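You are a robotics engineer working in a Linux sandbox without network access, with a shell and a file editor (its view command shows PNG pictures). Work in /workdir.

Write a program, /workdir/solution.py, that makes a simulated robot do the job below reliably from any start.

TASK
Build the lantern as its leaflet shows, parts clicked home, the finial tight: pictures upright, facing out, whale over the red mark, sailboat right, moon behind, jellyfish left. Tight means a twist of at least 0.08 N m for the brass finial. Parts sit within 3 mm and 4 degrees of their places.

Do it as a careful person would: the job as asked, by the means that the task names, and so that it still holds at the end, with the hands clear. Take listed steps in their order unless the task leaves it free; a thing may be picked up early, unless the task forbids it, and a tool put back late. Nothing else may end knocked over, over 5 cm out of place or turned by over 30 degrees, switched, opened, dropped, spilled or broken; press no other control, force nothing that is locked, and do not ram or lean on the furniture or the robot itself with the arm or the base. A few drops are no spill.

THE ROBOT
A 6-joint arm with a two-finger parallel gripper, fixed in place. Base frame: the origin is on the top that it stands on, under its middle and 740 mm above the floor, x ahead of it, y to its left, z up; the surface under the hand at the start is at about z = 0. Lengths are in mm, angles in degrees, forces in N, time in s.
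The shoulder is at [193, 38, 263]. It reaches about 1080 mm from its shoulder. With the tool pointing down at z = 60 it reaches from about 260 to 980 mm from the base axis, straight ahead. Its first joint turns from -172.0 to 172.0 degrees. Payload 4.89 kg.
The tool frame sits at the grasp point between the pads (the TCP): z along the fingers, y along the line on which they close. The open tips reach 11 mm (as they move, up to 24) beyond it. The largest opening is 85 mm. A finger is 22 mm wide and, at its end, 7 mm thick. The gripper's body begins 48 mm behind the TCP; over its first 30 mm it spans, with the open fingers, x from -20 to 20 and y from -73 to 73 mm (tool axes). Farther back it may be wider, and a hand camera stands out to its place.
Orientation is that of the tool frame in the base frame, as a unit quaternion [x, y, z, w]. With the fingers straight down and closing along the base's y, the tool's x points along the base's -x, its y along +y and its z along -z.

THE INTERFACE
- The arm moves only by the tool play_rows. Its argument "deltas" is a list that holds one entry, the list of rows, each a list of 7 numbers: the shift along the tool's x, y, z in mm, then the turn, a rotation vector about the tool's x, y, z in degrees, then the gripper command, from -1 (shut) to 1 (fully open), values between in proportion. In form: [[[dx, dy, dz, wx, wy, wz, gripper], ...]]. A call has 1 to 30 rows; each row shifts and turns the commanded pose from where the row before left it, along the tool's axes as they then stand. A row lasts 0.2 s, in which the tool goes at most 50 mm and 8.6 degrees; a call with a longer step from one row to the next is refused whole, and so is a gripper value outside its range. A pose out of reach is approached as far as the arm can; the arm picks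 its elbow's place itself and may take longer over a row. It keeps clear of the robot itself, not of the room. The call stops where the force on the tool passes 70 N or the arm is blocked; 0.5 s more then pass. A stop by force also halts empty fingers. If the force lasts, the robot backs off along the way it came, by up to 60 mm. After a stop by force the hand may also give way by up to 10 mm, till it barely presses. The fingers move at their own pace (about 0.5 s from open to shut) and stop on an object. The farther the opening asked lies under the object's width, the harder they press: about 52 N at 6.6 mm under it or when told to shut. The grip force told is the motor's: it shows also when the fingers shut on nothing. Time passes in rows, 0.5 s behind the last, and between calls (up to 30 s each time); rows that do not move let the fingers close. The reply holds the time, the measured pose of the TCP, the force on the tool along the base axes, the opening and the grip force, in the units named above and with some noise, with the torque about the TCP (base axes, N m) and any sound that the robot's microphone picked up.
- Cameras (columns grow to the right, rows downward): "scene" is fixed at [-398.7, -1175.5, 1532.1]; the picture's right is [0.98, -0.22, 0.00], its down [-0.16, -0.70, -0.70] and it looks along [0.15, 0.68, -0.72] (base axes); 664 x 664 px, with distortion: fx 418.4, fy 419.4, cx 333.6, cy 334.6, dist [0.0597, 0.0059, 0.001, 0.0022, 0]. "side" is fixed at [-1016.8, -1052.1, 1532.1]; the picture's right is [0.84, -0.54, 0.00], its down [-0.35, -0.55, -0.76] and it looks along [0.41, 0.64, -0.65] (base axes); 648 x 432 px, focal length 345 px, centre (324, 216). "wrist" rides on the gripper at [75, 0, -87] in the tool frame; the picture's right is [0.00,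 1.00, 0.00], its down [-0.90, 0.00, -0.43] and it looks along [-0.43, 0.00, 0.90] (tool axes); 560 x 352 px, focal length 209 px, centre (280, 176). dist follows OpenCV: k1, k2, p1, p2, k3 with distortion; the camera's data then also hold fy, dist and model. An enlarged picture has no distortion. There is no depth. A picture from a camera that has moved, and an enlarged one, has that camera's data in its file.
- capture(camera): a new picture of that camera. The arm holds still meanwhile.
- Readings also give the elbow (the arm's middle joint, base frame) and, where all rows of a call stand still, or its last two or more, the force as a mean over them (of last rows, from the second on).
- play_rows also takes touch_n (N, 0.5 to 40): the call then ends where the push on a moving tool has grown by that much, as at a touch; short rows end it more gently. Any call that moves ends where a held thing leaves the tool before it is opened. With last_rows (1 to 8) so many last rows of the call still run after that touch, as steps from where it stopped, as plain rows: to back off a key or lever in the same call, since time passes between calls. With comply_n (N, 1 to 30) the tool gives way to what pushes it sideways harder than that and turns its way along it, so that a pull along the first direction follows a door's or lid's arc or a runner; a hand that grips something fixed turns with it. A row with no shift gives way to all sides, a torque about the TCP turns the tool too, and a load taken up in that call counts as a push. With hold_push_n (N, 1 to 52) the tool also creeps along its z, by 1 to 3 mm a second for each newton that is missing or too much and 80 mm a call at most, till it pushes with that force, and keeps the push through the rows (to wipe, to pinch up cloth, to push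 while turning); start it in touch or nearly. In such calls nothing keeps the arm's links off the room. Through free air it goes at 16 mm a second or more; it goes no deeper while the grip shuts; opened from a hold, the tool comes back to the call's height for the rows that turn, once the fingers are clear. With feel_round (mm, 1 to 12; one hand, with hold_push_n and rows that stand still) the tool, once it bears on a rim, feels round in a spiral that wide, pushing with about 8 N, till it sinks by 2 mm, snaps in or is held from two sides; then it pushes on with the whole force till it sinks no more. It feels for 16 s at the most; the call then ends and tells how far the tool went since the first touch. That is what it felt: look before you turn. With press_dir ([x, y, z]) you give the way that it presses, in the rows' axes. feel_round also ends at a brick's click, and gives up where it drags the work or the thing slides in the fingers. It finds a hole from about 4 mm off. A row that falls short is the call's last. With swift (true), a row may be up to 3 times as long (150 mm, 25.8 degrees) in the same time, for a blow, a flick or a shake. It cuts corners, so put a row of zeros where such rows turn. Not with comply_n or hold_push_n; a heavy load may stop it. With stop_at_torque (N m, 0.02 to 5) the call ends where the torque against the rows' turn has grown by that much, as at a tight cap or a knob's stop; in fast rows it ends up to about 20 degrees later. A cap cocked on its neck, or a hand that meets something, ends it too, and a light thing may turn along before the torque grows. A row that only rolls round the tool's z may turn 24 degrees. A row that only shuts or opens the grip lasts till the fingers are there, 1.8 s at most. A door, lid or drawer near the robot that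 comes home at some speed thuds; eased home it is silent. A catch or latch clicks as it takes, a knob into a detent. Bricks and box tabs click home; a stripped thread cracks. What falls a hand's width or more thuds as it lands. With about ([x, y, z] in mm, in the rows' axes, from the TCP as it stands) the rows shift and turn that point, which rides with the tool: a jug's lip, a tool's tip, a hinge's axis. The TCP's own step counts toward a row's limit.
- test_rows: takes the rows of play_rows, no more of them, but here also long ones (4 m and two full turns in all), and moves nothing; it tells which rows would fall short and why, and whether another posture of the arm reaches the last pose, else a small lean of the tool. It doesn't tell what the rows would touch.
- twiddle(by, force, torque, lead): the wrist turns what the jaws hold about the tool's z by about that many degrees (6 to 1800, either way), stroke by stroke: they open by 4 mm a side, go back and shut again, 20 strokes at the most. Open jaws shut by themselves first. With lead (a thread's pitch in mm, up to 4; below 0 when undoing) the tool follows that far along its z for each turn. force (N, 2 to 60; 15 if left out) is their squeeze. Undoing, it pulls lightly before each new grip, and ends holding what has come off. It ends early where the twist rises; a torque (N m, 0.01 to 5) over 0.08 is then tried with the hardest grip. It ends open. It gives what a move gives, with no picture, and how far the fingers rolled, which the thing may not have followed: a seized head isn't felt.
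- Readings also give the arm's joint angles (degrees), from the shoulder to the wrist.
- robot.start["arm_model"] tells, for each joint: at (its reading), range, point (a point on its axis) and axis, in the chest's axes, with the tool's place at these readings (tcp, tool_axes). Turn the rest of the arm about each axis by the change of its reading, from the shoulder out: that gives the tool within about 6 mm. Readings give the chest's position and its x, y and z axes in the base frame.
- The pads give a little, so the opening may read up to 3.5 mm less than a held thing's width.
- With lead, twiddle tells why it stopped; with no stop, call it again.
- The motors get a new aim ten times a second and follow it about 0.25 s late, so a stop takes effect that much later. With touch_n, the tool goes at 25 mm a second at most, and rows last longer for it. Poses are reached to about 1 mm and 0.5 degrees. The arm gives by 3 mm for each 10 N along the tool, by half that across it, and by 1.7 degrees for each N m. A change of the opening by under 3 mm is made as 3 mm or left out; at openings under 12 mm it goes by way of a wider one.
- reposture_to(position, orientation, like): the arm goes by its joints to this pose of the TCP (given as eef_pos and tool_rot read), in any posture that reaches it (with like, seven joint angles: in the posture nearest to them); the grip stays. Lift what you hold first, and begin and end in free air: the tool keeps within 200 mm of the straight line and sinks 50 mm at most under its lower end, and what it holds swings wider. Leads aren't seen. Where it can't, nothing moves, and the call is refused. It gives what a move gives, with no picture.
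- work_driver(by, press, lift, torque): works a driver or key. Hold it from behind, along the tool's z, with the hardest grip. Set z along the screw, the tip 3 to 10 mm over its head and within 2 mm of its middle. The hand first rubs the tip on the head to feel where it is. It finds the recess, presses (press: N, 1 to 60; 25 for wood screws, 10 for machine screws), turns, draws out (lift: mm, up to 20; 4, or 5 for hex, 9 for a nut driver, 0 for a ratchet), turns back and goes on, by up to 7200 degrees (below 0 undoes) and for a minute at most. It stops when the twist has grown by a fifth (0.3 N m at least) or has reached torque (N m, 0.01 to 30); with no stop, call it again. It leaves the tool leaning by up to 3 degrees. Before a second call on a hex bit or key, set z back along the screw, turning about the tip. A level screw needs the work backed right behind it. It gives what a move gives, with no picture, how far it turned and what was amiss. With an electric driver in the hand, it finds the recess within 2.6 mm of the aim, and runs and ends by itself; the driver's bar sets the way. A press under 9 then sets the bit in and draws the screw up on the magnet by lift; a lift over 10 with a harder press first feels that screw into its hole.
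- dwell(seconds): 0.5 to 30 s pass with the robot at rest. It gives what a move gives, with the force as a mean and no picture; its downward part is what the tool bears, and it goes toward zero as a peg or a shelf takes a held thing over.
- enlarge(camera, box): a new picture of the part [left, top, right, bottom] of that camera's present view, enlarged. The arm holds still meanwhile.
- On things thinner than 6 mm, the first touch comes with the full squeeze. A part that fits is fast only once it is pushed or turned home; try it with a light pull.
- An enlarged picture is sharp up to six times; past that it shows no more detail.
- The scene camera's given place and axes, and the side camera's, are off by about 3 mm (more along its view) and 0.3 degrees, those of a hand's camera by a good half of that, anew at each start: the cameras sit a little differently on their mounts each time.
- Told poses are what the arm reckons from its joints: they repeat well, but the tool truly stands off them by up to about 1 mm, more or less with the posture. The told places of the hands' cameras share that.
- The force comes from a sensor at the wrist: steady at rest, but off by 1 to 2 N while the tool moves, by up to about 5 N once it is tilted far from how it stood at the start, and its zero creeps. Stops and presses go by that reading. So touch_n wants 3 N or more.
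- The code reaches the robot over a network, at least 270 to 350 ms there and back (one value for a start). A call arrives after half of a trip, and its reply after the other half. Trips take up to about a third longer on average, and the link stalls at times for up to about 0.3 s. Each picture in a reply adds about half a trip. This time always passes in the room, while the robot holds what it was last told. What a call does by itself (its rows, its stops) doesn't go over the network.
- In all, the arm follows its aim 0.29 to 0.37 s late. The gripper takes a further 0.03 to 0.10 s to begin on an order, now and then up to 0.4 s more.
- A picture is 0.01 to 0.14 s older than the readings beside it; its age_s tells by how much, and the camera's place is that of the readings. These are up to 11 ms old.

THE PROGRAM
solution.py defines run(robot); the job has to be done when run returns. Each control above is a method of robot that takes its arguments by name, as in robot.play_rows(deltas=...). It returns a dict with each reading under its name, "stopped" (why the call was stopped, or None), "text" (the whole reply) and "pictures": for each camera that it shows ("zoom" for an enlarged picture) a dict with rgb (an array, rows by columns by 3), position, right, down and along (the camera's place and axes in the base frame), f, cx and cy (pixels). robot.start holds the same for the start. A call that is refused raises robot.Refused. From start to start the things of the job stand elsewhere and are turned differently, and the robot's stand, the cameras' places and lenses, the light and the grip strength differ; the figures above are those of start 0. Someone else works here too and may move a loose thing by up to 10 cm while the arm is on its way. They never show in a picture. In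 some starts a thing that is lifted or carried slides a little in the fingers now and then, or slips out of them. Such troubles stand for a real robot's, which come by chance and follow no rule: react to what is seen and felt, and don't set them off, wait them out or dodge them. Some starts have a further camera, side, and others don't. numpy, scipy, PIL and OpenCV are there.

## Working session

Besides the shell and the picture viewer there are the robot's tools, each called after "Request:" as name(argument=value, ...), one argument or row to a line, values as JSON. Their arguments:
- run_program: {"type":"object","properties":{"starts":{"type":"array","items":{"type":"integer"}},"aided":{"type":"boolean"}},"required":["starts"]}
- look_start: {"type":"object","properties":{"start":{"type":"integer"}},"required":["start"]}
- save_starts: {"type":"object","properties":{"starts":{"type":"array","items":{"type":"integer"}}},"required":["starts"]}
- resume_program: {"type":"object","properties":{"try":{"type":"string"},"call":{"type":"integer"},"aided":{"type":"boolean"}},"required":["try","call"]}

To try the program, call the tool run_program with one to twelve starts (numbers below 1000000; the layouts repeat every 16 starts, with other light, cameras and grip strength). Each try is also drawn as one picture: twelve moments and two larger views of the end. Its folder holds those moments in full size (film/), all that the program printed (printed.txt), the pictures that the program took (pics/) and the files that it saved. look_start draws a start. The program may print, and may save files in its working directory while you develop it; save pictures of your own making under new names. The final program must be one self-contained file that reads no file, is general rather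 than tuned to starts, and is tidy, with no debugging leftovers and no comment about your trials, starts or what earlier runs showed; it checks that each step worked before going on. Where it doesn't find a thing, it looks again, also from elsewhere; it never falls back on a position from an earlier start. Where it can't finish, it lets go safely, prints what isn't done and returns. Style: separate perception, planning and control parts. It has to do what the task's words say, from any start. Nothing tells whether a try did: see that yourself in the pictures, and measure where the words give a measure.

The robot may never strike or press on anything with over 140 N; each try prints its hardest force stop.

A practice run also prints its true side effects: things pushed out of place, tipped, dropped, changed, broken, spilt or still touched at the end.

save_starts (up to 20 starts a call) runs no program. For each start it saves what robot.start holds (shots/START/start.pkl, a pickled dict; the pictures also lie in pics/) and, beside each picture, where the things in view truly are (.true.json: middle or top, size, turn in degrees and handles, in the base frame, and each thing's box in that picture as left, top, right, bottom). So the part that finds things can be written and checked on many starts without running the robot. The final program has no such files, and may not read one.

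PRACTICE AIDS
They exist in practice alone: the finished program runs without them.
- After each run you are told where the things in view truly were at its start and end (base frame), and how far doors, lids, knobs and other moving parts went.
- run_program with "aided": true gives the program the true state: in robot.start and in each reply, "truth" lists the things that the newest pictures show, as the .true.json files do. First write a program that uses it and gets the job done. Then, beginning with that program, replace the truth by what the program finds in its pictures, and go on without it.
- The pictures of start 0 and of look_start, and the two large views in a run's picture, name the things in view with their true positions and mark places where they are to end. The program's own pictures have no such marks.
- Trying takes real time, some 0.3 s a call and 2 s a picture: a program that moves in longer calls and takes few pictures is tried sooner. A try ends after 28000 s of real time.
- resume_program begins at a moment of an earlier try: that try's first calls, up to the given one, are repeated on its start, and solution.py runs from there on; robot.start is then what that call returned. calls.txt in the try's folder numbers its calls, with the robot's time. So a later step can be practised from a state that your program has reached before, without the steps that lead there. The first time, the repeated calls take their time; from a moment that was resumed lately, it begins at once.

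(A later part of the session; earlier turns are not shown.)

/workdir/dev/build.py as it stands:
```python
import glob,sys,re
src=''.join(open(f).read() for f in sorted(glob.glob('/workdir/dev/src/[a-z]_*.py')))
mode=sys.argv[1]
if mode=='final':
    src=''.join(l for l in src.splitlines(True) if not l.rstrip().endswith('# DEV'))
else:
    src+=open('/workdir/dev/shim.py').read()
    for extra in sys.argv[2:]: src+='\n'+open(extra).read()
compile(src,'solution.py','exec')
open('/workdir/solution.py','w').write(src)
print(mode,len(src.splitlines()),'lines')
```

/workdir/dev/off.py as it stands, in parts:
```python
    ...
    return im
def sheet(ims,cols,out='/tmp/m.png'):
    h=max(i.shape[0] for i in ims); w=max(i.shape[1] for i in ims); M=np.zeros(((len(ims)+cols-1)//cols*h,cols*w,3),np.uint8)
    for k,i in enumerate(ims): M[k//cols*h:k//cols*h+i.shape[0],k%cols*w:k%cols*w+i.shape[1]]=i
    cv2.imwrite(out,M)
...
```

Request:
resume_program(
  try="022_start109",
  call=321,
  aided=true,
)

```text
start 109: the program ran to its end; ended at 816 s after 82 calls; force stops 0; side effects: none; picture: runs/024_start109/film.png
truly, at the start (base frame, mm): whale panel middle [200.0, -255.0, 53.0], turned -90.0 degrees; sailboat panel middle [310.0, -365.0, 53.0], turned -90.0 degrees; moon panel middle [200.0, -365.0, 53.0], turned -90.0 degrees; jellyfish panel middle [310.0, -255.0, 53.0], turned -90.0 degrees; lantern top frame middle [323.0, -620.0, 24.0], turned -90.0 degrees; led puck middle [225.0, -605.0, 21.0], turned -90.0 degrees; grooved post middle [307.0, -712.0, 63.0], turned -90.0 degrees; grooved post middle [307.0, -758.0, 63.0], turned -90.0 degrees; grooved post middle [353.0, -712.0, 63.0], turned -90.0 degrees; grooved post middle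 [353.0, -758.0, 63.0], turned -90.0 degrees; lantern roof middle [210.0, -722.0, 40.0], turned -90.0 degrees; brass finial middle [165.0, -637.0, 21.0], turned 98.0 degrees; lantern leaflet middle [555.0, -514.0, 133.0], turned -88.0 degrees; slotted jig plate middle [265.0, -490.0, 12.0], turned -90.0 degrees; lantern base middle [235.0, -490.0, 18.0], turned -90.0 degrees
truly, at the end (base frame, mm): whale panel middle [194.0, -489.0, 71.0], turned -91.0 degrees; sailboat panel middle [234.0, -530.0, 71.0], turned -1.0 degrees; moon panel middle [200.0, -365.0, 53.0], turned -90.0 degrees; jellyfish panel middle [310.0, -255.0, 53.0], turned -90.0 degrees; lantern top frame middle [323.0, -620.0, 24.0], turned -90.0 degrees; led puck middle [235.0, -489.0, 28.0], turned -91.0 degrees; grooved post middle [194.0, -448.0, 70.0], turned -91.0 degrees; grooved post middle [193.0, -530.0, 70.0], turned -90.0 degrees; grooved post middle [276.0, -449.0, 70.0], turned -90.0 degrees; grooved post middle [275.0, -531.0, 70.0], turned -91.0 degrees; lantern roof middle [210.0, -722.0, 40.0], turned -90.0 degrees; brass finial middle [165.0, -637.0, 21.0], turned 98.0 degrees; lantern base middle [235.0, -489.0, 18.0], turned -91.0 degrees; slotted jig plate middle [265.0, -490.0, 12.0], turned -90.0 degrees; lantern leaflet middle [556.0, -514.0, 133.0], turned -88.0 degrees
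Stopped: end of the test.
Not done: moon panel, jellyfish panel, top frame, roof, finial
```

```bash
cd /workdir/dev; grep -v '^      \.' ../runs/024_start109/log.txt | cut -c1-150 | grep -v truth; python3 build.py final; cp -r src src_v6; cp ../solution.py final_v1.py; awk 'length>120' ../solution.py
```

```text
search sailboat panel 0.94 [424.5 -606.9 1.8 y-87.3 t90.1] 0.91 [424.4 -606.9 1.6 y-88.6 t90.0] 0.58 [463.5 -605.9 1.5 y-88.9 t90.3]
examine sailboat panel 0.87 [424.3 -606.7 2.2 y-88.5 t90.0] guess [424.5 -606.9 1.8 y-87.3 t90.1]
read 0.62 sailboat
STEP sailboat panel error 215.85 90.03
drag sailboat panel <424.3 -606.7 27.7 lean0 roll-160> (-0.00 -170.00 0.00)
examine sailboat panel 0.93 [424.5 -776.5 1.7 y-88.4 t90.0] guess [424.4 -776.4 1.5 y-88.5 t90.0]
read 0.69 sailboat
STEP sailboat panel error 318.55 90.02
carry sailboat panel [85.9 -720.0 1.5 y-90.0 t90.0] tool <85.9 -751.0 14.3 lean0 roll-8>
pick sailboat panel 0.93 [424.6 -776.3 1.7 y-88.4 t90.1] tool <425.3 -807.5 14.6 lean0 roll14> 85
hold 0.87 [85.9 -720.6 16.3 y-89.9 t90.1] (-12.83 -0.01 14.14) prior (-12.56 0.00 14.27) (-0.02 -0.08 0.17)
lower (0, 0) (0.14 -0.01 3.26)
sink 0.26 stopped in row 7: th
examine sailboat panel 0.83 [85.9 -720.4 1.8 y-89.8 t90.0] guess [86.1 -720.3 1.7 y-90.0 t90.1]
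read 0.63 sailboat
STEP sailboat panel error 250.90 90.00
carry sailboat panel [234.4 -530.4 106.0 y-90.6 t0.0] tool <234.3 -546.7 148.8 lean54 roll2>
pick sailboat panel 0.94 [86.2 -720.4 1.8 y-89.9 t90.1] tool <85.7 -677.6 18.0 lean36 roll-10> 85
hold 0.85 [233.6 -531.8 180.9 y-90.7 t0.4] (-60.82 -0.63 65.10) prior (-60.42 0.00 65.02) (0.02 0.18 0.22)
support base 0.87 [234.9 -490.3 18.0 y-0.5 t0.0] by (0.05 -0.80 -0.00)
lower (0, 0) (-0.28 0.38 64.63)
sink 46.93 
sink -4.67 
put sailboat panel -4.67 0
support base 0.72 [234.7 -489.4 18.0 y-0.5 t0.0] by (-0.19 0.88 0.01)
examine sailboat panel 0.80 [234.4 -530.3 71.7 y-90.5 t0.1] guess [234.8 -530.2 71.0 y-90.8 t0.4]
read 0.56 sailboat
STEP sailboat panel error 0.66 0.09
final 2105 lines
```

Request:
run_program(
  starts=[200,201,202,203,204,205,206,207,208,209],
)

```text
start 200: the program ran to its end; ended at 1174 s after 483 calls; force stops 0; side effects: none; picture: runs/025_start200/film.png
truly, at the start (base frame, mm): whale panel middle [200.0, -255.0, 53.0], turned -90.0 degrees; sailboat panel middle [310.0, -365.0, 53.0], turned -90.0 degrees; moon panel middle [200.0, -365.0, 53.0], turned -90.0 degrees; jellyfish panel middle [310.0, -255.0, 53.0], turned -90.0 degrees; lantern top frame middle [323.0, -620.0, 24.0], turned -90.0 degrees; led puck middle [150.0, -638.0, 21.0], turned -102.0 degrees; grooved post middle [307.0, -712.0, 63.0], turned -90.0 degrees; grooved post middle [307.0, -758.0, 63.0], turned -90.0 degrees; grooved post middle [353.0, -712.0, 63.0], turned -90.0 degrees; grooved post middle [353.0, -758.0, 63.0], turned -90.0 degrees; lantern roof middle [207.0, -769.0, 40.0], turned 97.0 degrees; brass finial middle [224.0, -669.0, 21.0], turned -152.0 degrees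; lantern base middle [235.0, -490.0, 18.0], turned -90.0 degrees; slotted jig plate middle [265.0, -490.0, 12.0], turned -90.0 degrees
truly, at the end (base frame, mm): whale panel middle [194.0, -489.0, 71.0], turned -91.0 degrees; sailboat panel middle [234.0, -531.0, 71.0], turned -1.0 degrees; moon panel middle [276.0, -491.0, 71.0], turned 89.0 degrees; jellyfish panel middle [236.0, -449.0, 71.0], turned 179.0 degrees; lantern top frame middle [235.0, -490.0, 121.0], turned -90.0 degrees; led puck middle [235.0, -490.0, 28.0], turned -102.0 degrees; grooved post middle [195.0, -448.0, 70.0], turned -92.0 degrees; grooved post middle [193.0, -530.0, 70.0], turned -91.0 degrees; grooved post middle [277.0, -450.0, 70.0], turned -91.0 degrees; grooved post middle [275.0, -532.0, 70.0], turned -91.0 degrees; lantern roof middle [235.0, -490.0, 149.0], turned 89.0 degrees; brass finial middle [235.0, -490.0, 181.0], turned 56.0 degrees; lantern base middle [235.0, -490.0, 18.0], turned -91.0 degrees; slotted jig plate middle [265.0, -490.0, 12.0], turned -90.0 degrees; lantern leaflet middle [563.0, -478.0, 133.0], turned -89.0 degrees
The finial left the fingers; looking for it.
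The lantern is built.

start 201: the program ran to its end; ended at 1060 s after 444 calls; force stops 0; side effects: none; picture: runs/025_start201/film.png
truly, at the start (base frame, mm): whale panel middle [200.0, -255.0, 53.0], turned -90.0 degrees; sailboat panel middle [310.0, -365.0, 53.0], turned -90.0 degrees; moon panel middle [200.0, -365.0, 53.0], turned -90.0 degrees; jellyfish panel middle [310.0, -255.0, 53.0], turned -90.0 degrees; lantern top frame middle [323.0, -620.0, 24.0], turned -90.0 degrees; led puck middle [225.0, -605.0, 21.0], turned -90.0 degrees; grooved post middle [307.0, -712.0, 63.0], turned -90.0 degrees; grooved post middle [307.0, -758.0, 63.0], turned -90.0 degrees; grooved post middle [353.0, -712.0, 63.0], turned -90.0 degrees; grooved post middle [353.0, -758.0, 63.0], turned -90.0 degrees; lantern roof middle [140.0, -802.0, 38.0], turned -105.0 degrees; brass finial middle [175.0, -579.0, 21.0], turned -29.0 degrees; lantern base middle [235.0, -490.0, 18.0], turned -90.0 degrees; slotted jig plate middle [265.0, -490.0, 12.0], turned -90.0 degrees; lantern leaflet middle [511.0, -537.0, 133.0], turned -89.0 degrees
truly, at the end (base frame, mm): whale panel middle [194.0, -489.0, 71.0], turned -91.0 degrees; sailboat panel middle [234.0, -531.0, 71.0], turned -1.0 degrees; moon panel middle [276.0, -490.0, 71.0], turned 89.0 degrees; jellyfish panel middle [235.0, -449.0, 71.0], turned 179.0 degrees; lantern top frame middle [235.0, -489.0, 121.0], turned -91.0 degrees; led puck middle [235.0, -490.0, 28.0], turned -91.0 degrees; grooved post middle [195.0, -448.0, 70.0], turned -91.0 degrees; grooved post middle [193.0, -530.0, 70.0], turned -91.0 degrees; grooved post middle [277.0, -450.0, 70.0], turned -91.0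 degrees; grooved post middle [275.0, -531.0, 70.0], turned -91.0 degrees; lantern roof middle [235.0, -489.0, 149.0], turned -91.0 degrees; brass finial middle [235.0, -489.0, 181.0], turned -26.0 degrees; lantern base middle [235.0, -490.0, 18.0], turned -91.0 degrees; slotted jig plate middle [265.0, -490.0, 12.0], turned -90.0 degrees; lantern leaflet middle [511.0, -537.0, 133.0], turned -89.0 degrees
The lantern is built.

start 202: the program ran to its end; ended at 978 s after 441 calls; force stops 0; side effects: none; picture: runs/025_start202/film.png
truly, at the start (base frame, mm): whale panel middle [200.0, -255.0, 53.0], turned -90.0 degrees; sailboat panel middle [310.0, -365.0, 53.0], turned -90.0 degrees; moon panel middle [200.0, -365.0, 53.0], turned -90.0 degrees; jellyfish panel middle [310.0, -255.0, 53.0], turned -90.0 degrees; lantern top frame middle [323.0, -620.0, 24.0], turned -90.0 degrees; led puck middle [223.0, -591.0, 21.0], turned -170.0 degrees; grooved post middle [307.0, -712.0, 63.0], turned -90.0 degrees; grooved post middle [307.0, -758.0, 63.0], turned -90.0 degrees; grooved post middle [353.0, -712.0, 63.0], turned -90.0 degrees; grooved post middle [353.0, -758.0, 63.0], turned -90.0 degrees; lantern roof middle [187.0, -692.0, 40.0], turned 0.0 degrees; brass finial middle [167.0, -605.0, 21.0], turned -90.0 degrees; lantern base middle [235.0, -490.0, 18.0], turned -90.0 degrees; slotted jig plate middle [265.0, -490.0, 12.0], turned -90.0 degrees
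truly, at the end (base frame, mm): whale panel middle [194.0, -489.0, 71.0], turned -91.0 degrees; sailboat panel middle [234.0, -531.0, 71.0], turned -1.0 degrees; moon panel middle [276.0, -491.0, 71.0], turned 89.0 degrees; jellyfish panel middle [236.0, -449.0, 71.0], turned 179.0 degrees; lantern top frame middle [235.0, -490.0, 121.0], turned -91.0 degrees; led puck middle [235.0, -490.0, 28.0], turned -171.0 degrees; grooved post middle [195.0, -448.0, 70.0], turned -91.0 degrees; grooved post middle [193.0, -530.0, 70.0], turned -91.0 degrees; grooved post middle [277.0, -450.0, 70.0], turned -91.0 degrees; grooved post middle [275.0, -532.0, 70.0], turned -91.0 degrees; lantern roof middle [235.0, -490.0, 149.0], turned -1.0 degrees; brass finial middle [235.0, -490.0, 181.0], turned -89.0 degrees; lantern base middle [235.0, -490.0, 18.0], turned -91.0 degrees; slotted jig plate middle [265.0, -490.0, 12.0], turned -90.0 degrees; lantern leaflet middle [521.0, -460.0, 133.0], turned -88.0 degrees
The jellyfish panel left the fingers; looking for it.
The lantern is built.

start 203: the program ran to its end; ended at 1077 s after 454 calls; force stops 0; side effects: none; picture: runs/025_start203/film.png
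truly, at the start (base frame, mm): whale panel middle [200.0, -255.0, 53.0], turned -90.0 degrees; sailboat panel middle [310.0, -365.0, 53.0], turned -90.0 degrees; moon panel middle [200.0, -365.0, 53.0], turned -90.0 degrees; jellyfish panel middle [310.0, -255.0, 53.0], turned -90.0 degrees; lantern top frame middle [323.0, -620.0, 24.0], turned -90.0 degrees; led puck middle [229.0, -659.0, 21.0], turned 165.0 degrees; grooved post middle [307.0, -712.0, 63.0], turned -90.0 degrees; grooved post middle [307.0, -758.0, 63.0], turned -90.0 degrees; grooved post middle [353.0, -712.0, 63.0], turned -90.0 degrees; grooved post middle [353.0, -758.0, 63.0], turned -90.0 degrees; lantern roof middle [191.0, -796.0, 39.0], turned 142.0 degrees; brass finial middle [127.0, -642.0, 11.0], turned 81.0 degrees; lantern leaflet middle [523.0, -504.0, 133.0], turned -93.0 degrees; slotted jig plate middle [265.0, -490.0, 12.0], turned -90.0 degrees; lantern base middle [235.0, -490.0, 18.0], turned -90.0 degrees
truly, at the end (base frame, mm): whale panel middle [194.0, -489.0, 71.0], turned -91.0 degrees; sailboat panel middle [234.0, -531.0, 71.0], turned -1.0 degrees; moon panel middle [276.0, -491.0, 71.0], turned 89.0 degrees; jellyfish panel middle [236.0, -449.0, 71.0], turned 179.0 degrees; lantern top frame middle [235.0, -490.0, 121.0], turned -90.0 degrees; led puck middle [235.0, -490.0, 28.0], turned 164.0 degrees; grooved post middle [195.0, -448.0, 70.0], turned -91.0 degrees; grooved post middle [193.0, -530.0, 70.0], turned -91.0 degrees; grooved post middle [277.0, -450.0, 70.0], turned -91.0 degrees; grooved post middle [275.0, -532.0, 70.0], turned -91.0 degrees; lantern roof middle [235.0, -490.0, 149.0], turned 180.0 degrees; brass finial middle [235.0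, -490.0, 181.0], turned 69.0 degrees; lantern base middle [235.0, -490.0, 18.0], turned -91.0 degrees; slotted jig plate middle [265.0, -490.0, 12.0], turned -90.0 degrees; lantern leaflet middle [523.0, -504.0, 133.0], turned -93.0 degrees
The lantern is built.

start 204: the program ran to its end; ended at 2220 s after 1005 calls; force stops 1, the hardest at 70 N; side effects: none; picture: runs/025_start204/film.png
truly, at the start (base frame, mm): whale panel middle [200.0, -255.0, 53.0], turned -90.0 degrees; sailboat panel middle [310.0, -365.0, 53.0], turned -90.0 degrees; moon panel middle [200.0, -365.0, 53.0], turned -90.0 degrees; jellyfish panel middle [310.0, -255.0, 53.0], turned -90.0 degrees; lantern top frame middle [323.0, -620.0, 24.0], turned -90.0 degrees; led puck middle [225.0, -605.0, 21.0], turned -90.0 degrees; grooved post middle [307.0, -712.0, 63.0], turned -90.0 degrees; grooved post middle [307.0, -758.0, 63.0], turned -90.0 degrees; grooved post middle [353.0, -712.0, 63.0], turned -90.0 degrees; grooved post middle [353.0, -758.0, 63.0], turned -90.0 degrees; lantern roof middle [164.0, -783.0, 40.0], turned -38.0 degrees; brass finial middle [120.0, -659.0, 11.0], turned 75.0 degrees; lantern base middle [235.0, -490.0, 18.0], turned -90.0 degrees; slotted jig plate middle [265.0, -490.0, 12.0], turned -90.0 degrees; lantern leaflet middle [548.0, -434.0, 133.0], turned -92.0 degrees
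truly, at the end (base frame, mm): whale panel middle [194.0, -489.0, 71.0], turned -91.0 degrees; sailboat panel middle [234.0, -531.0, 71.0], turned -1.0 degrees; moon panel middle [276.0, -491.0, 71.0], turned 89.0 degrees; jellyfish panel middle [236.0, -449.0, 71.0], turned 179.0 degrees; lantern top frame middle [235.0, -490.0, 121.0], turned -91.0 degrees; led puck middle [235.0, -490.0, 28.0], turned -91.0 degrees; grooved post middle [195.0, -448.0, 70.0], turned -92.0 degrees; grooved post middle [193.0, -530.0, 70.0], turned -92.0 degrees; grooved post middle [277.0, -450.0, 70.0], turned -91.0 degrees; grooved post middle [275.0, -532.0, 70.0], turned -91.0 degrees; lantern roof middle [235.0, -490.0, 149.0], turned -1.0 degrees; brass finial middle [235.0, -490.0, 181.0], turned 37.0 degrees; lantern base middle [235.0, -490.0, 18.0], turned -91.0 degrees; slotted jig plate middle [265.0, -490.0, 12.0], turned -90.0 degrees; lantern leaflet middle [548.0, -434.0, 133.0], turned -92.0 degrees
The jellyfish panel left the fingers; looking for it.
The jellyfish panel left the fingers; looking for it.
The jellyfish panel left the fingers; looking for it.
The jellyfish panel left the fingers; looking for it.
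The jellyfish panel left the fingers; looking for it.
The lantern is built.

start 205: the program ran to its end; ended at 998 s after 429 calls; force stops 0; side effects: none; picture: runs/025_start205/film.png
truly, at the start (base frame, mm): whale panel middle [200.0, -255.0, 53.0], turned -90.0 degrees; sailboat panel middle [310.0, -365.0, 53.0], turned -90.0 degrees; moon panel middle [200.0, -365.0, 53.0], turned -90.0 degrees; jellyfish panel middle [310.0, -255.0, 53.0], turned -90.0 degrees; lantern top frame middle [323.0, -620.0, 24.0], turned -90.0 degrees; led puck middle [225.0, -605.0, 21.0], turned -90.0 degrees; grooved post middle [307.0, -712.0, 63.0], turned -90.0 degrees; grooved post middle [307.0, -758.0, 63.0], turned -90.0 degrees; grooved post middle [353.0, -712.0, 63.0], turned -90.0 degrees; grooved post middle [353.0, -758.0, 63.0], turned -90.0 degrees; lantern roof middle [210.0, -722.0, 40.0], turned -90.0 degrees; brass finial middle [165.0, -637.0, 21.0], turned 98.0 degrees; lantern base middle [235.0, -490.0, 18.0], turned -90.0 degrees; slotted jig plate middle [265.0, -490.0, 12.0], turned -90.0 degrees; lantern leaflet middle [556.0, -514.0, 133.0], turned -88.0 degrees
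truly, at the end (base frame, mm): whale panel middle [194.0, -489.0, 71.0], turned -90.0 degrees; sailboat panel middle [236.0, -530.0, 71.0], turned 0.0 degrees; moon panel middle [276.0, -489.0, 71.0], turned 90.0 degrees; jellyfish panel middle [236.0, -448.0, 71.0], turned 180.0 degrees; lantern top frame middle [236.0, -489.0, 121.0], turned -89.0 degrees; led puck middle [236.0, -489.0, 28.0], turned -90.0 degrees; grooved post middle [195.0, -448.0, 70.0], turned -90.0 degrees; grooved post middle [195.0, -530.0, 70.0], turned -90.0 degrees; grooved post middle [277.0, -448.0, 70.0], turned -90.0 degrees; grooved post middle [277.0, -530.0, 70.0], turned -90.0 degrees; lantern roof middle [236.0, -489.0, 149.0], turned -89.0 degrees; brass finial middle [236.0, -489.0, 181.0], turned 101.0 degrees; lantern base middle [236.0, -489.0, 18.0], turned -90.0 degrees; slotted jig plate middle [265.0, -490.0, 12.0], turned -90.0 degrees; lantern leaflet middle [556.0, -514.0, 133.0], turned -88.0 degrees
The lantern is built.

start 206: the program ran to its end; ended at 997 s after 428 calls; force stops 0; side effects: none; picture: runs/025_start206/film.png
truly, at the start (base frame, mm): whale panel middle [200.0, -255.0, 53.0], turned -90.0 degrees; sailboat panel middle [310.0, -365.0, 53.0], turned -90.0 degrees; moon panel middle [200.0, -365.0, 53.0], turned -90.0 degrees; jellyfish panel middle [310.0, -255.0, 53.0], turned -90.0 degrees; lantern top frame middle [323.0, -620.0, 24.0], turned -90.0 degrees; led puck middle [225.0, -605.0, 21.0], turned -90.0 degrees; grooved post middle [307.0, -712.0, 63.0], turned -90.0 degrees; grooved post middle [307.0, -758.0, 63.0], turned -90.0 degrees; grooved post middle [353.0, -712.0, 63.0], turned -90.0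 degrees; grooved post middle [353.0, -758.0, 63.0], turned -90.0 degrees; lantern roof middle [138.0, -780.0, 39.0], turned 31.0 degrees; brass finial middle [167.0, -605.0, 21.0], turned -90.0 degrees; lantern leaflet middle [516.0, -483.0, 133.0], turned -91.0 degrees; slotted jig plate middle [265.0, -490.0, 12.0], turned -90.0 degrees; lantern base middle [235.0, -490.0, 18.0], turned -90.0 degrees
truly, at the end (base frame, mm): whale panel middle [194.0, -489.0, 71.0], turned -91.0 degrees; sailboat panel middle [234.0, -531.0, 71.0], turned -1.0 degrees; moon panel middle [276.0, -491.0, 71.0], turned 89.0 degrees; jellyfish panel middle [236.0, -449.0, 71.0], turned 179.0 degrees; lantern top frame middle [235.0, -490.0, 121.0], turned -90.0 degrees; led puck middle [235.0, -490.0, 28.0], turned -91.0 degrees; grooved post middle [195.0, -448.0, 70.0], turned -91.0 degrees; grooved post middle [193.0, -530.0, 70.0], turned -91.0 degrees; grooved post middle [277.0, -450.0, 70.0], turned -91.0 degrees; grooved post middle [275.0, -532.0, 70.0], turned -91.0 degrees; lantern roof middle [235.0, -490.0, 149.0], turned 0.0 degrees; brass finial middle [235.0, -490.0, 181.0], turned -89.0 degrees; lantern base middle [235.0, -490.0, 18.0], turned -91.0 degrees; slotted jig plate middle [265.0, -490.0, 12.0], turned -90.0 degrees; lantern leaflet middle [516.0, -483.0, 133.0], turned -91.0 degrees
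The lantern is built.

start 207: the program ran to its end; ended at 1094 s after 471 calls; force stops 0; side effects: none; picture: runs/025_start207/film.png
truly, at the start (base frame, mm): whale panel middle [200.0, -255.0, 53.0], turned -90.0 degrees; sailboat panel middle [310.0, -365.0, 53.0], turned -90.0 degrees; moon panel middle [200.0, -365.0, 53.0], turned -90.0 degrees; jellyfish panel middle [310.0, -255.0, 53.0], turned -90.0 degrees; lantern top frame middle [323.0, -620.0, 24.0], turned -90.0 degrees; led puck middle [225.0, -618.0, 21.0], turned 139.0 degrees; grooved post middle [307.0, -712.0, 63.0], turned -90.0 degrees; grooved post middle [307.0, -758.0, 63.0], turned -90.0 degrees; grooved post middle [353.0, -712.0, 63.0], turned -90.0 degrees; grooved post middle [353.0, -758.0, 63.0], turned -90.0 degrees; lantern roof middle [130.0, -736.0, 38.0], turned -103.0 degrees; brass finial middle [122.0, -573.0, 11.0], turned 78.0 degrees; lantern base middle [235.0, -490.0, 18.0], turned -90.0 degrees; slotted jig plate middle [265.0, -490.0, 12.0], turned -90.0 degrees
truly, at the end (base frame, mm): whale panel middle [194.0, -489.0, 71.0], turned -91.0 degrees; sailboat panel middle [234.0, -531.0, 71.0], turned -1.0 degrees; moon panel middle [276.0, -491.0, 71.0], turned 89.0 degrees; jellyfish panel middle [236.0, -449.0, 71.0], turned 179.0 degrees; lantern top frame middle [235.0, -490.0, 121.0], turned -91.0 degrees; led puck middle [235.0, -490.0, 28.0], turned 138.0 degrees; grooved post middle [195.0, -448.0, 70.0], turned -91.0 degrees; grooved post middle [193.0, -530.0, 70.0], turned -92.0 degrees; grooved post middle [275.0, -532.0, 70.0], turned -91.0 degrees; lantern roof middle [235.0, -490.0, 149.0], turned -91.0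 degrees; brass finial middle [235.0, -490.0, 181.0], turned 55.0 degrees; lantern base middle [235.0, -490.0, 18.0], turned -91.0 degrees; slotted jig plate middle [265.0, -490.0, 12.0], turned -90.0 degrees; lantern leaflet middle [521.0, -436.0, 133.0], turned -96.0 degrees
The lantern is built.

start 208: the program ran to its end; ended at 1009 s after 428 calls; force stops 0; side effects: none; picture: runs/025_start208/film.png
truly, at the start (base frame, mm): whale panel middle [200.0, -255.0, 53.0], turned -90.0 degrees; sailboat panel middle [310.0, -365.0, 53.0], turned -90.0 degrees; moon panel middle [200.0, -365.0, 53.0], turned -90.0 degrees; jellyfish panel middle [310.0, -255.0, 53.0], turned -90.0 degrees; lantern top frame middle [323.0, -620.0, 24.0], turned -90.0 degrees; led puck middle [178.0, -594.0, 21.0], turned -34.0 degrees; grooved post middle [307.0, -712.0, 63.0], turned -90.0 degrees; grooved post middle [307.0, -758.0, 63.0], turned -90.0 degrees; grooved post middle [353.0, -712.0, 63.0], turned -90.0 degrees; grooved post middle [353.0, -758.0, 63.0], turned -90.0 degrees; lantern roof middle [147.0, -742.0, 40.0], turned -119.0 degrees; brass finial middle [82.0, -512.0, 12.0], turned 79.0 degrees; lantern leaflet middle [524.0, -514.0, 133.0], turned -87.0 degrees; slotted jig plate middle [265.0, -490.0, 12.0], turned -90.0 degrees; lantern base middle [235.0, -490.0, 18.0], turned -90.0 degrees
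truly, at the end (base frame, mm): whale panel middle [194.0, -489.0, 71.0], turned -91.0 degrees; sailboat panel middle [234.0, -531.0, 71.0], turned -1.0 degrees; moon panel middle [276.0, -491.0, 71.0], turned 89.0 degrees; jellyfish panel middle [235.0, -449.0, 71.0], turned 179.0 degrees; lantern top frame middle [235.0, -490.0, 121.0], turned -91.0 degrees; led puck middle [235.0, -490.0, 28.0], turned -35.0 degrees; grooved post middle [195.0, -448.0, 70.0], turned -91.0 degrees; grooved post middle [193.0, -530.0, 70.0], turned -91.0 degrees; grooved post middle [277.0, -450.0, 70.0], turned -91.0 degrees; grooved post middle [275.0, -532.0, 70.0], turned -91.0 degrees; lantern roof middle [235.0, -490.0, 149.0], turned -91.0 degrees; brass finial middle [235.0, -490.0, 181.0], turned 79.0 degrees; lantern base middle [235.0, -490.0, 18.0], turned -91.0 degrees; slotted jig plate middle [265.0, -490.0, 12.0], turned -90.0 degrees; lantern leaflet middle [524.0, -514.0, 133.0], turned -87.0 degrees
The lantern is built.

start 209: the program ran to its end; ended at 1038 s after 468 calls; force stops 0; side effects: none; picture: runs/025_start209/film.png
truly, at the start (base frame, mm): whale panel middle [200.0, -255.0, 53.0], turned -90.0 degrees; sailboat panel middle [310.0, -365.0, 53.0], turned -90.0 degrees; moon panel middle [200.0, -365.0, 53.0], turned -90.0 degrees; jellyfish panel middle [310.0, -255.0, 53.0], turned -90.0 degrees; lantern top frame middle [323.0, -620.0, 24.0], turned -90.0 degrees; led puck middle [225.0, -605.0, 21.0], turned -90.0 degrees; grooved post middle [307.0, -712.0, 63.0], turned -90.0 degrees; grooved post middle [307.0, -758.0, 63.0], turned -90.0 degrees; grooved post middle [353.0, -712.0, 63.0], turned -90.0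 degrees; grooved post middle [353.0, -758.0, 63.0], turned -90.0 degrees; lantern roof middle [210.0, -722.0, 40.0], turned -90.0 degrees; brass finial middle [164.0, -622.0, 21.0], turned 14.0 degrees; lantern base middle [235.0, -490.0, 18.0], turned -90.0 degrees; slotted jig plate middle [265.0, -490.0, 12.0], turned -90.0 degrees; lantern leaflet middle [525.0, -443.0, 133.0], turned -89.0 degrees
truly, at the end (base frame, mm): whale panel middle [193.0, -488.0, 71.0], turned -91.0 degrees; sailboat panel middle [234.0, -531.0, 71.0], turned -1.0 degrees; moon panel middle [276.0, -491.0, 71.0], turned 89.0 degrees; jellyfish panel middle [236.0, -449.0, 71.0], turned 179.0 degrees; lantern top frame middle [235.0, -490.0, 121.0], turned -90.0 degrees; led puck middle [235.0, -489.0, 28.0], turned -91.0 degrees; grooved post middle [195.0, -448.0, 70.0], turned -91.0 degrees; grooved post middle [193.0, -530.0, 70.0], turned -91.0 degrees; grooved post middle [275.0, -532.0, 70.0], turned -91.0 degrees; lantern roof middle [235.0, -490.0, 149.0], turned -91.0 degrees; brass finial middle [235.0, -490.0, 181.0], turned 20.0 degrees; lantern base middle [235.0, -490.0, 18.0], turned -91.0 degrees; slotted jig plate middle [265.0, -490.0, 12.0], turned -90.0 degrees; lantern leaflet middle [525.0, -443.0, 133.0], turned -89.0 degrees
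The lantern is built.
```

```bash
cd /workdir; cmp solution.py dev/final_v1.py && echo "solution = final_v1"; ls runs | tail -12; ls runs/025_start204; ls runs/025_start204/film; ls runs/025_start204/pics | wc -l; ls runs/025_start204/pics | sed -n '1,8p'; sed -n '1,5p' runs/025_start204/calls.txt; cat runs/025_start204/printed.txt
```

```text
solution = final_v1
023_start109
024_start109
025_start200
025_start201
025_start202
025_start203
025_start204
025_start205
025_start206
025_start207
025_start208
025_start209
calls.txt
film
film.png
pics
printed.txt
solution.py
00_0s.png
01_69s.png
02_121s.png
03_214s.png
04_332s.png
05_521s.png
06_761s.png
07_943s.png
08_1172s.png
09_1523s.png
10_1875s.png
11_2220s.png
446
000_scene.json
000_scene.png
000_side.json
000_side.png
000_wrist.json
000_wrist.png
002_zoom.json
002_zoom.png
1 2.5 s play_rows
2 2.8 s enlarge
3 6.8 s play_rows
4 7.0 s enlarge
5 11.0 s play_rows
The jellyfish panel left the fingers; looking for it.
The jellyfish panel left the fingers; looking for it.
The jellyfish panel left the fingers; looking for it.
The jellyfish panel left the fingers; looking for it.
The jellyfish panel left the fingers; looking for it.
The lantern is built.
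```

View /workdir/runs/025_start204/film.png

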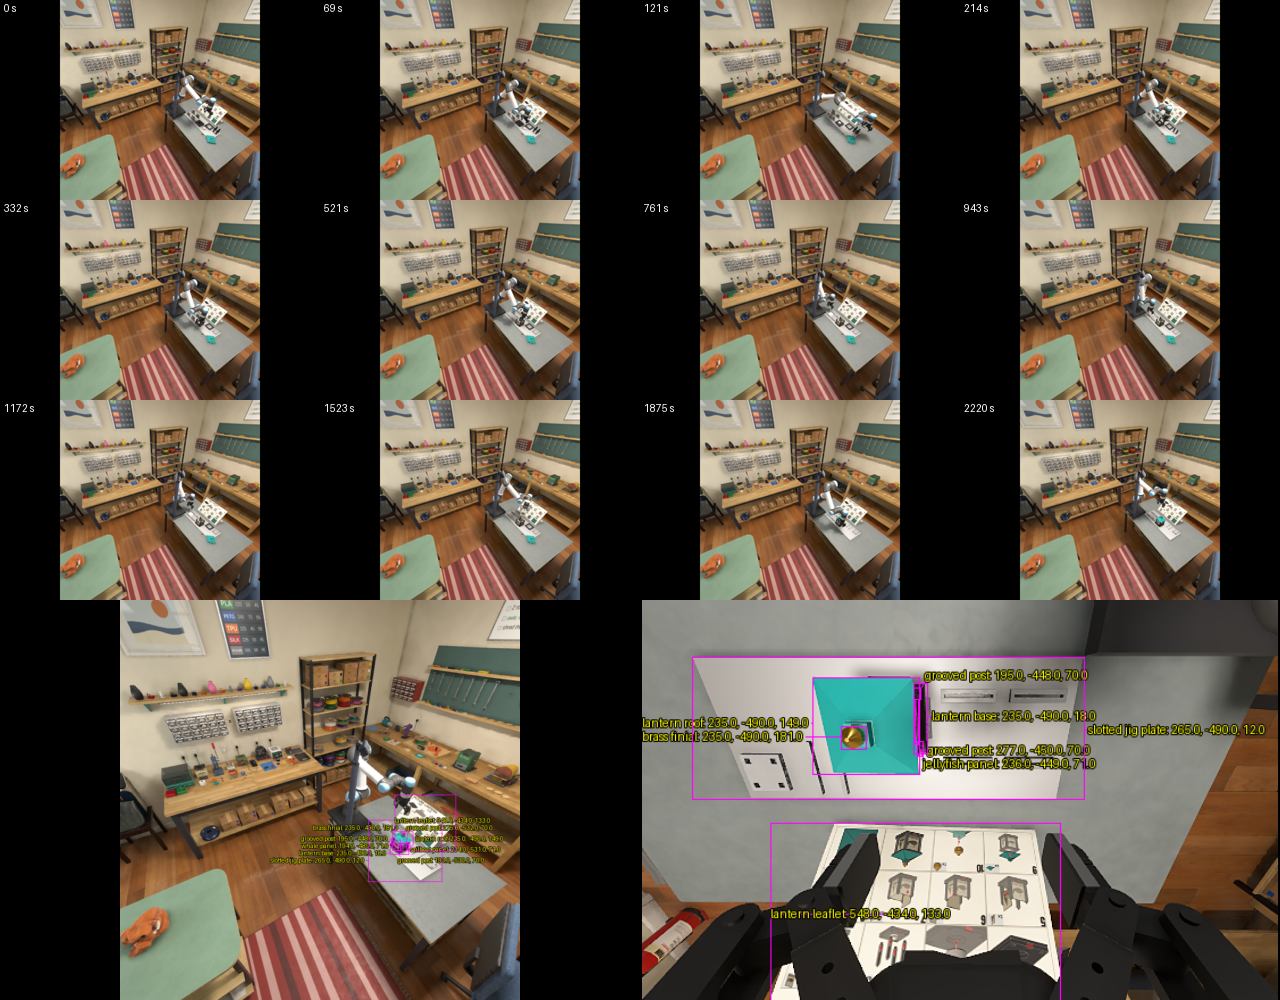

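```bash
cd /workdir/runs/025_start204; cat pics/002_zoom.json | head -c 700; echo; awk '$4=="enlarge"||$4=="capture"{printf "%s:%s ", $1,$2}' calls.txt | fold -w 200 | head -20; ls pics/*.png | wc -l; ls pics/*.png | sed -n '60,66p'
```

```text
{"position": [191.0, -599.3, 326.8], "right": [-0.0038, 1.0, 0.0014], "down": [0.9039, 0.0028, 0.4277], "along": [0.4277, 0.0029, -0.9039], "f": 638.4, "cx": 21.4, "cy": 391.7, "age_s": 0.018}
2:2.8 4:7.0 6:11.3 8:14.5 10:21.0 13:24.9 16:28.7 19:33.7 22:58.8 24:62.9 29:72.1 35:87.0 36:88.1 50:110.5 52:114.2 55:118.1 57:121.6 62:127.7 68:143.4 69:144.9 82:165.9 84:169.8 87:174.0 89:177.4 94:
183.4 100:198.7 101:200.2 117:225.6 119:229.3 122:234.1 124:237.6 129:243.6 138:264.1 139:265.6 153:288.5 155:292.2 158:296.2 160:299.6 165:305.6 171:320.8 172:322.3 185:344.0 187:347.6 190:352.9 192:
356.3 196:360.5 202:375.3 203:376.4 211:397.8 213:401.4 216:406.2 218:409.6 221:413.7 223:417.1 226:421.0 228:424.4 232:428.6 240:446.4 241:447.5 249:469.1 251:472.7 254:478.1 256:481.6 260:485.7 268:
505.2 269:506.2 277:531.4 279:535.0 282:540.4 284:543.9 288:548.0 297:564.8 300:568.4 303:571.9 306:583.1 308:586.5 312:597.5 320:617.0 324:633.3 335:657.1 337:660.6 341:668.2 349:683.4 351:686.8 357:
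695.0 365:709.7 367:713.2 373:721.4 381:735.3 383:738.8 389:746.9 397:761.5 399:764.9 405:773.1 412:793.8 420:814.6 422:818.9 425:825.8 428:829.3 432:838.6 434:842.1 437:848.6 440:852.3 444:862.5 446:
865.9 450:876.9 458:896.5 462:912.8 470:931.0 472:934.4 478:943.0 489:961.5 491:965.0 497:973.4 505:988.2 507:991.7 513:1000.2 520:1021.2 529:1043.5 531:1047.7 534:1054.8 537:1058.4 541:1068.2 543:107
2.1 546:1078.0 548:1081.4 551:1088.8 554:1092.4 558:1102.2 560:1105.6 564:1116.5 572:1136.0 576:1152.8 586:1174.1 588:1177.5 594:1186.1 603:1202.4 606:1206.0 609:1209.5 612:1222.2 614:1225.6 619:1238.
0 630:1262.2 634:1278.8 644:1298.9 646:1302.3 650:1310.4 662:1330.5 665:1334.0 668:1337.6 671:1349.4 673:1352.9 677:1363.7 687:1384.7 690:1388.3 693:1391.8 696:1405.0 698:1409.7 702:1419.2 711:1436.8 
713:1441.4 717:1451.7 724:1469.6 731:1483.3 733:1487.6 738:1500.9 747:1523.1 752:1537.6 755:1541.2 758:1544.8 761:1556.1 763:1560.3 777:1590.1 779:1594.7 784:1605.6 791:1623.5 798:1638.2 800:1643.0 80
4:1652.9 811:1669.4 813:1677.4 814:1678.6 822:1699.2 824:1702.8 828:1707.9 835:1725.0 836:1726.1 845:1752.9 847:1756.6 850:1761.5 852:1765.1 856:1770.0 865:1788.7 866:1790.4 875:1807.3 877:1811.0 882:
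1816.0 884:1819.8 888:1824.2 895:1841.4 896:1843.2 911:1865.3 913:1869.0 916:1874.9 918:1880.2 923:1892.2 929:1906.8 938:1923.5 940:1927.5 945:1938.9 951:1952.2 958:1965.6 960:1969.6 965:1980.6 973:19
99.1 974:2000.2 981:2013.6 983:2017.2 1001:2210.1 1003:2213.7 223
pics/225_zoom.png
pics/227_zoom.png
pics/231_zoom.png
pics/238_zoom.png
pics/239_zoom.png
pics/248_zoom.png
pics/250_zoom.png
```

```bash
cd /workdir/dev; cat > t31.py <<'E'
# contact sheet of a run's own pictures: t31.py run first last [cols]
import sys,glob,cv2,numpy as np,json
d='/workdir/runs/'+sys.argv[1]; a,b=int(sys.argv[2]),int(sys.argv[3]); cols=int(sys.argv[4]) if len(sys.argv)>4 else 7
fs=sorted(glob.glob(d+'/pics/*.png'),key=lambda f:int(f.split('/')[-1].split('_')[0]))
fs=[f for f in fs if not f.split('/')[-1].startswith('000')]
calls=[l.split() for l in open(d+'/calls.txt') if l.split()[3] in('enlarge','capture')]
ims=[]
for f,c in zip(fs,calls):
    if a<=int(c[0])<=b:
        im=cv2.resize(cv2.imread(f),(280,176),interpolation=cv2.INTER_AREA); cv2.putText(im,c[0],(2,14),0,.5,(0,0,255),2); ims.append(im)
M=np.zeros(((len(ims)+cols-1)//cols*176,cols*280,3),np.uint8)
for k,i in enumerate(ims): M[k//cols*176:k//cols*176+176,k%cols*280:k%cols*280+280]=i
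cv2.imwrite('/tmp/m.png',M); print(len(ims))
E
python3 t31.py 025_start204 282 660
```

```text
79
```

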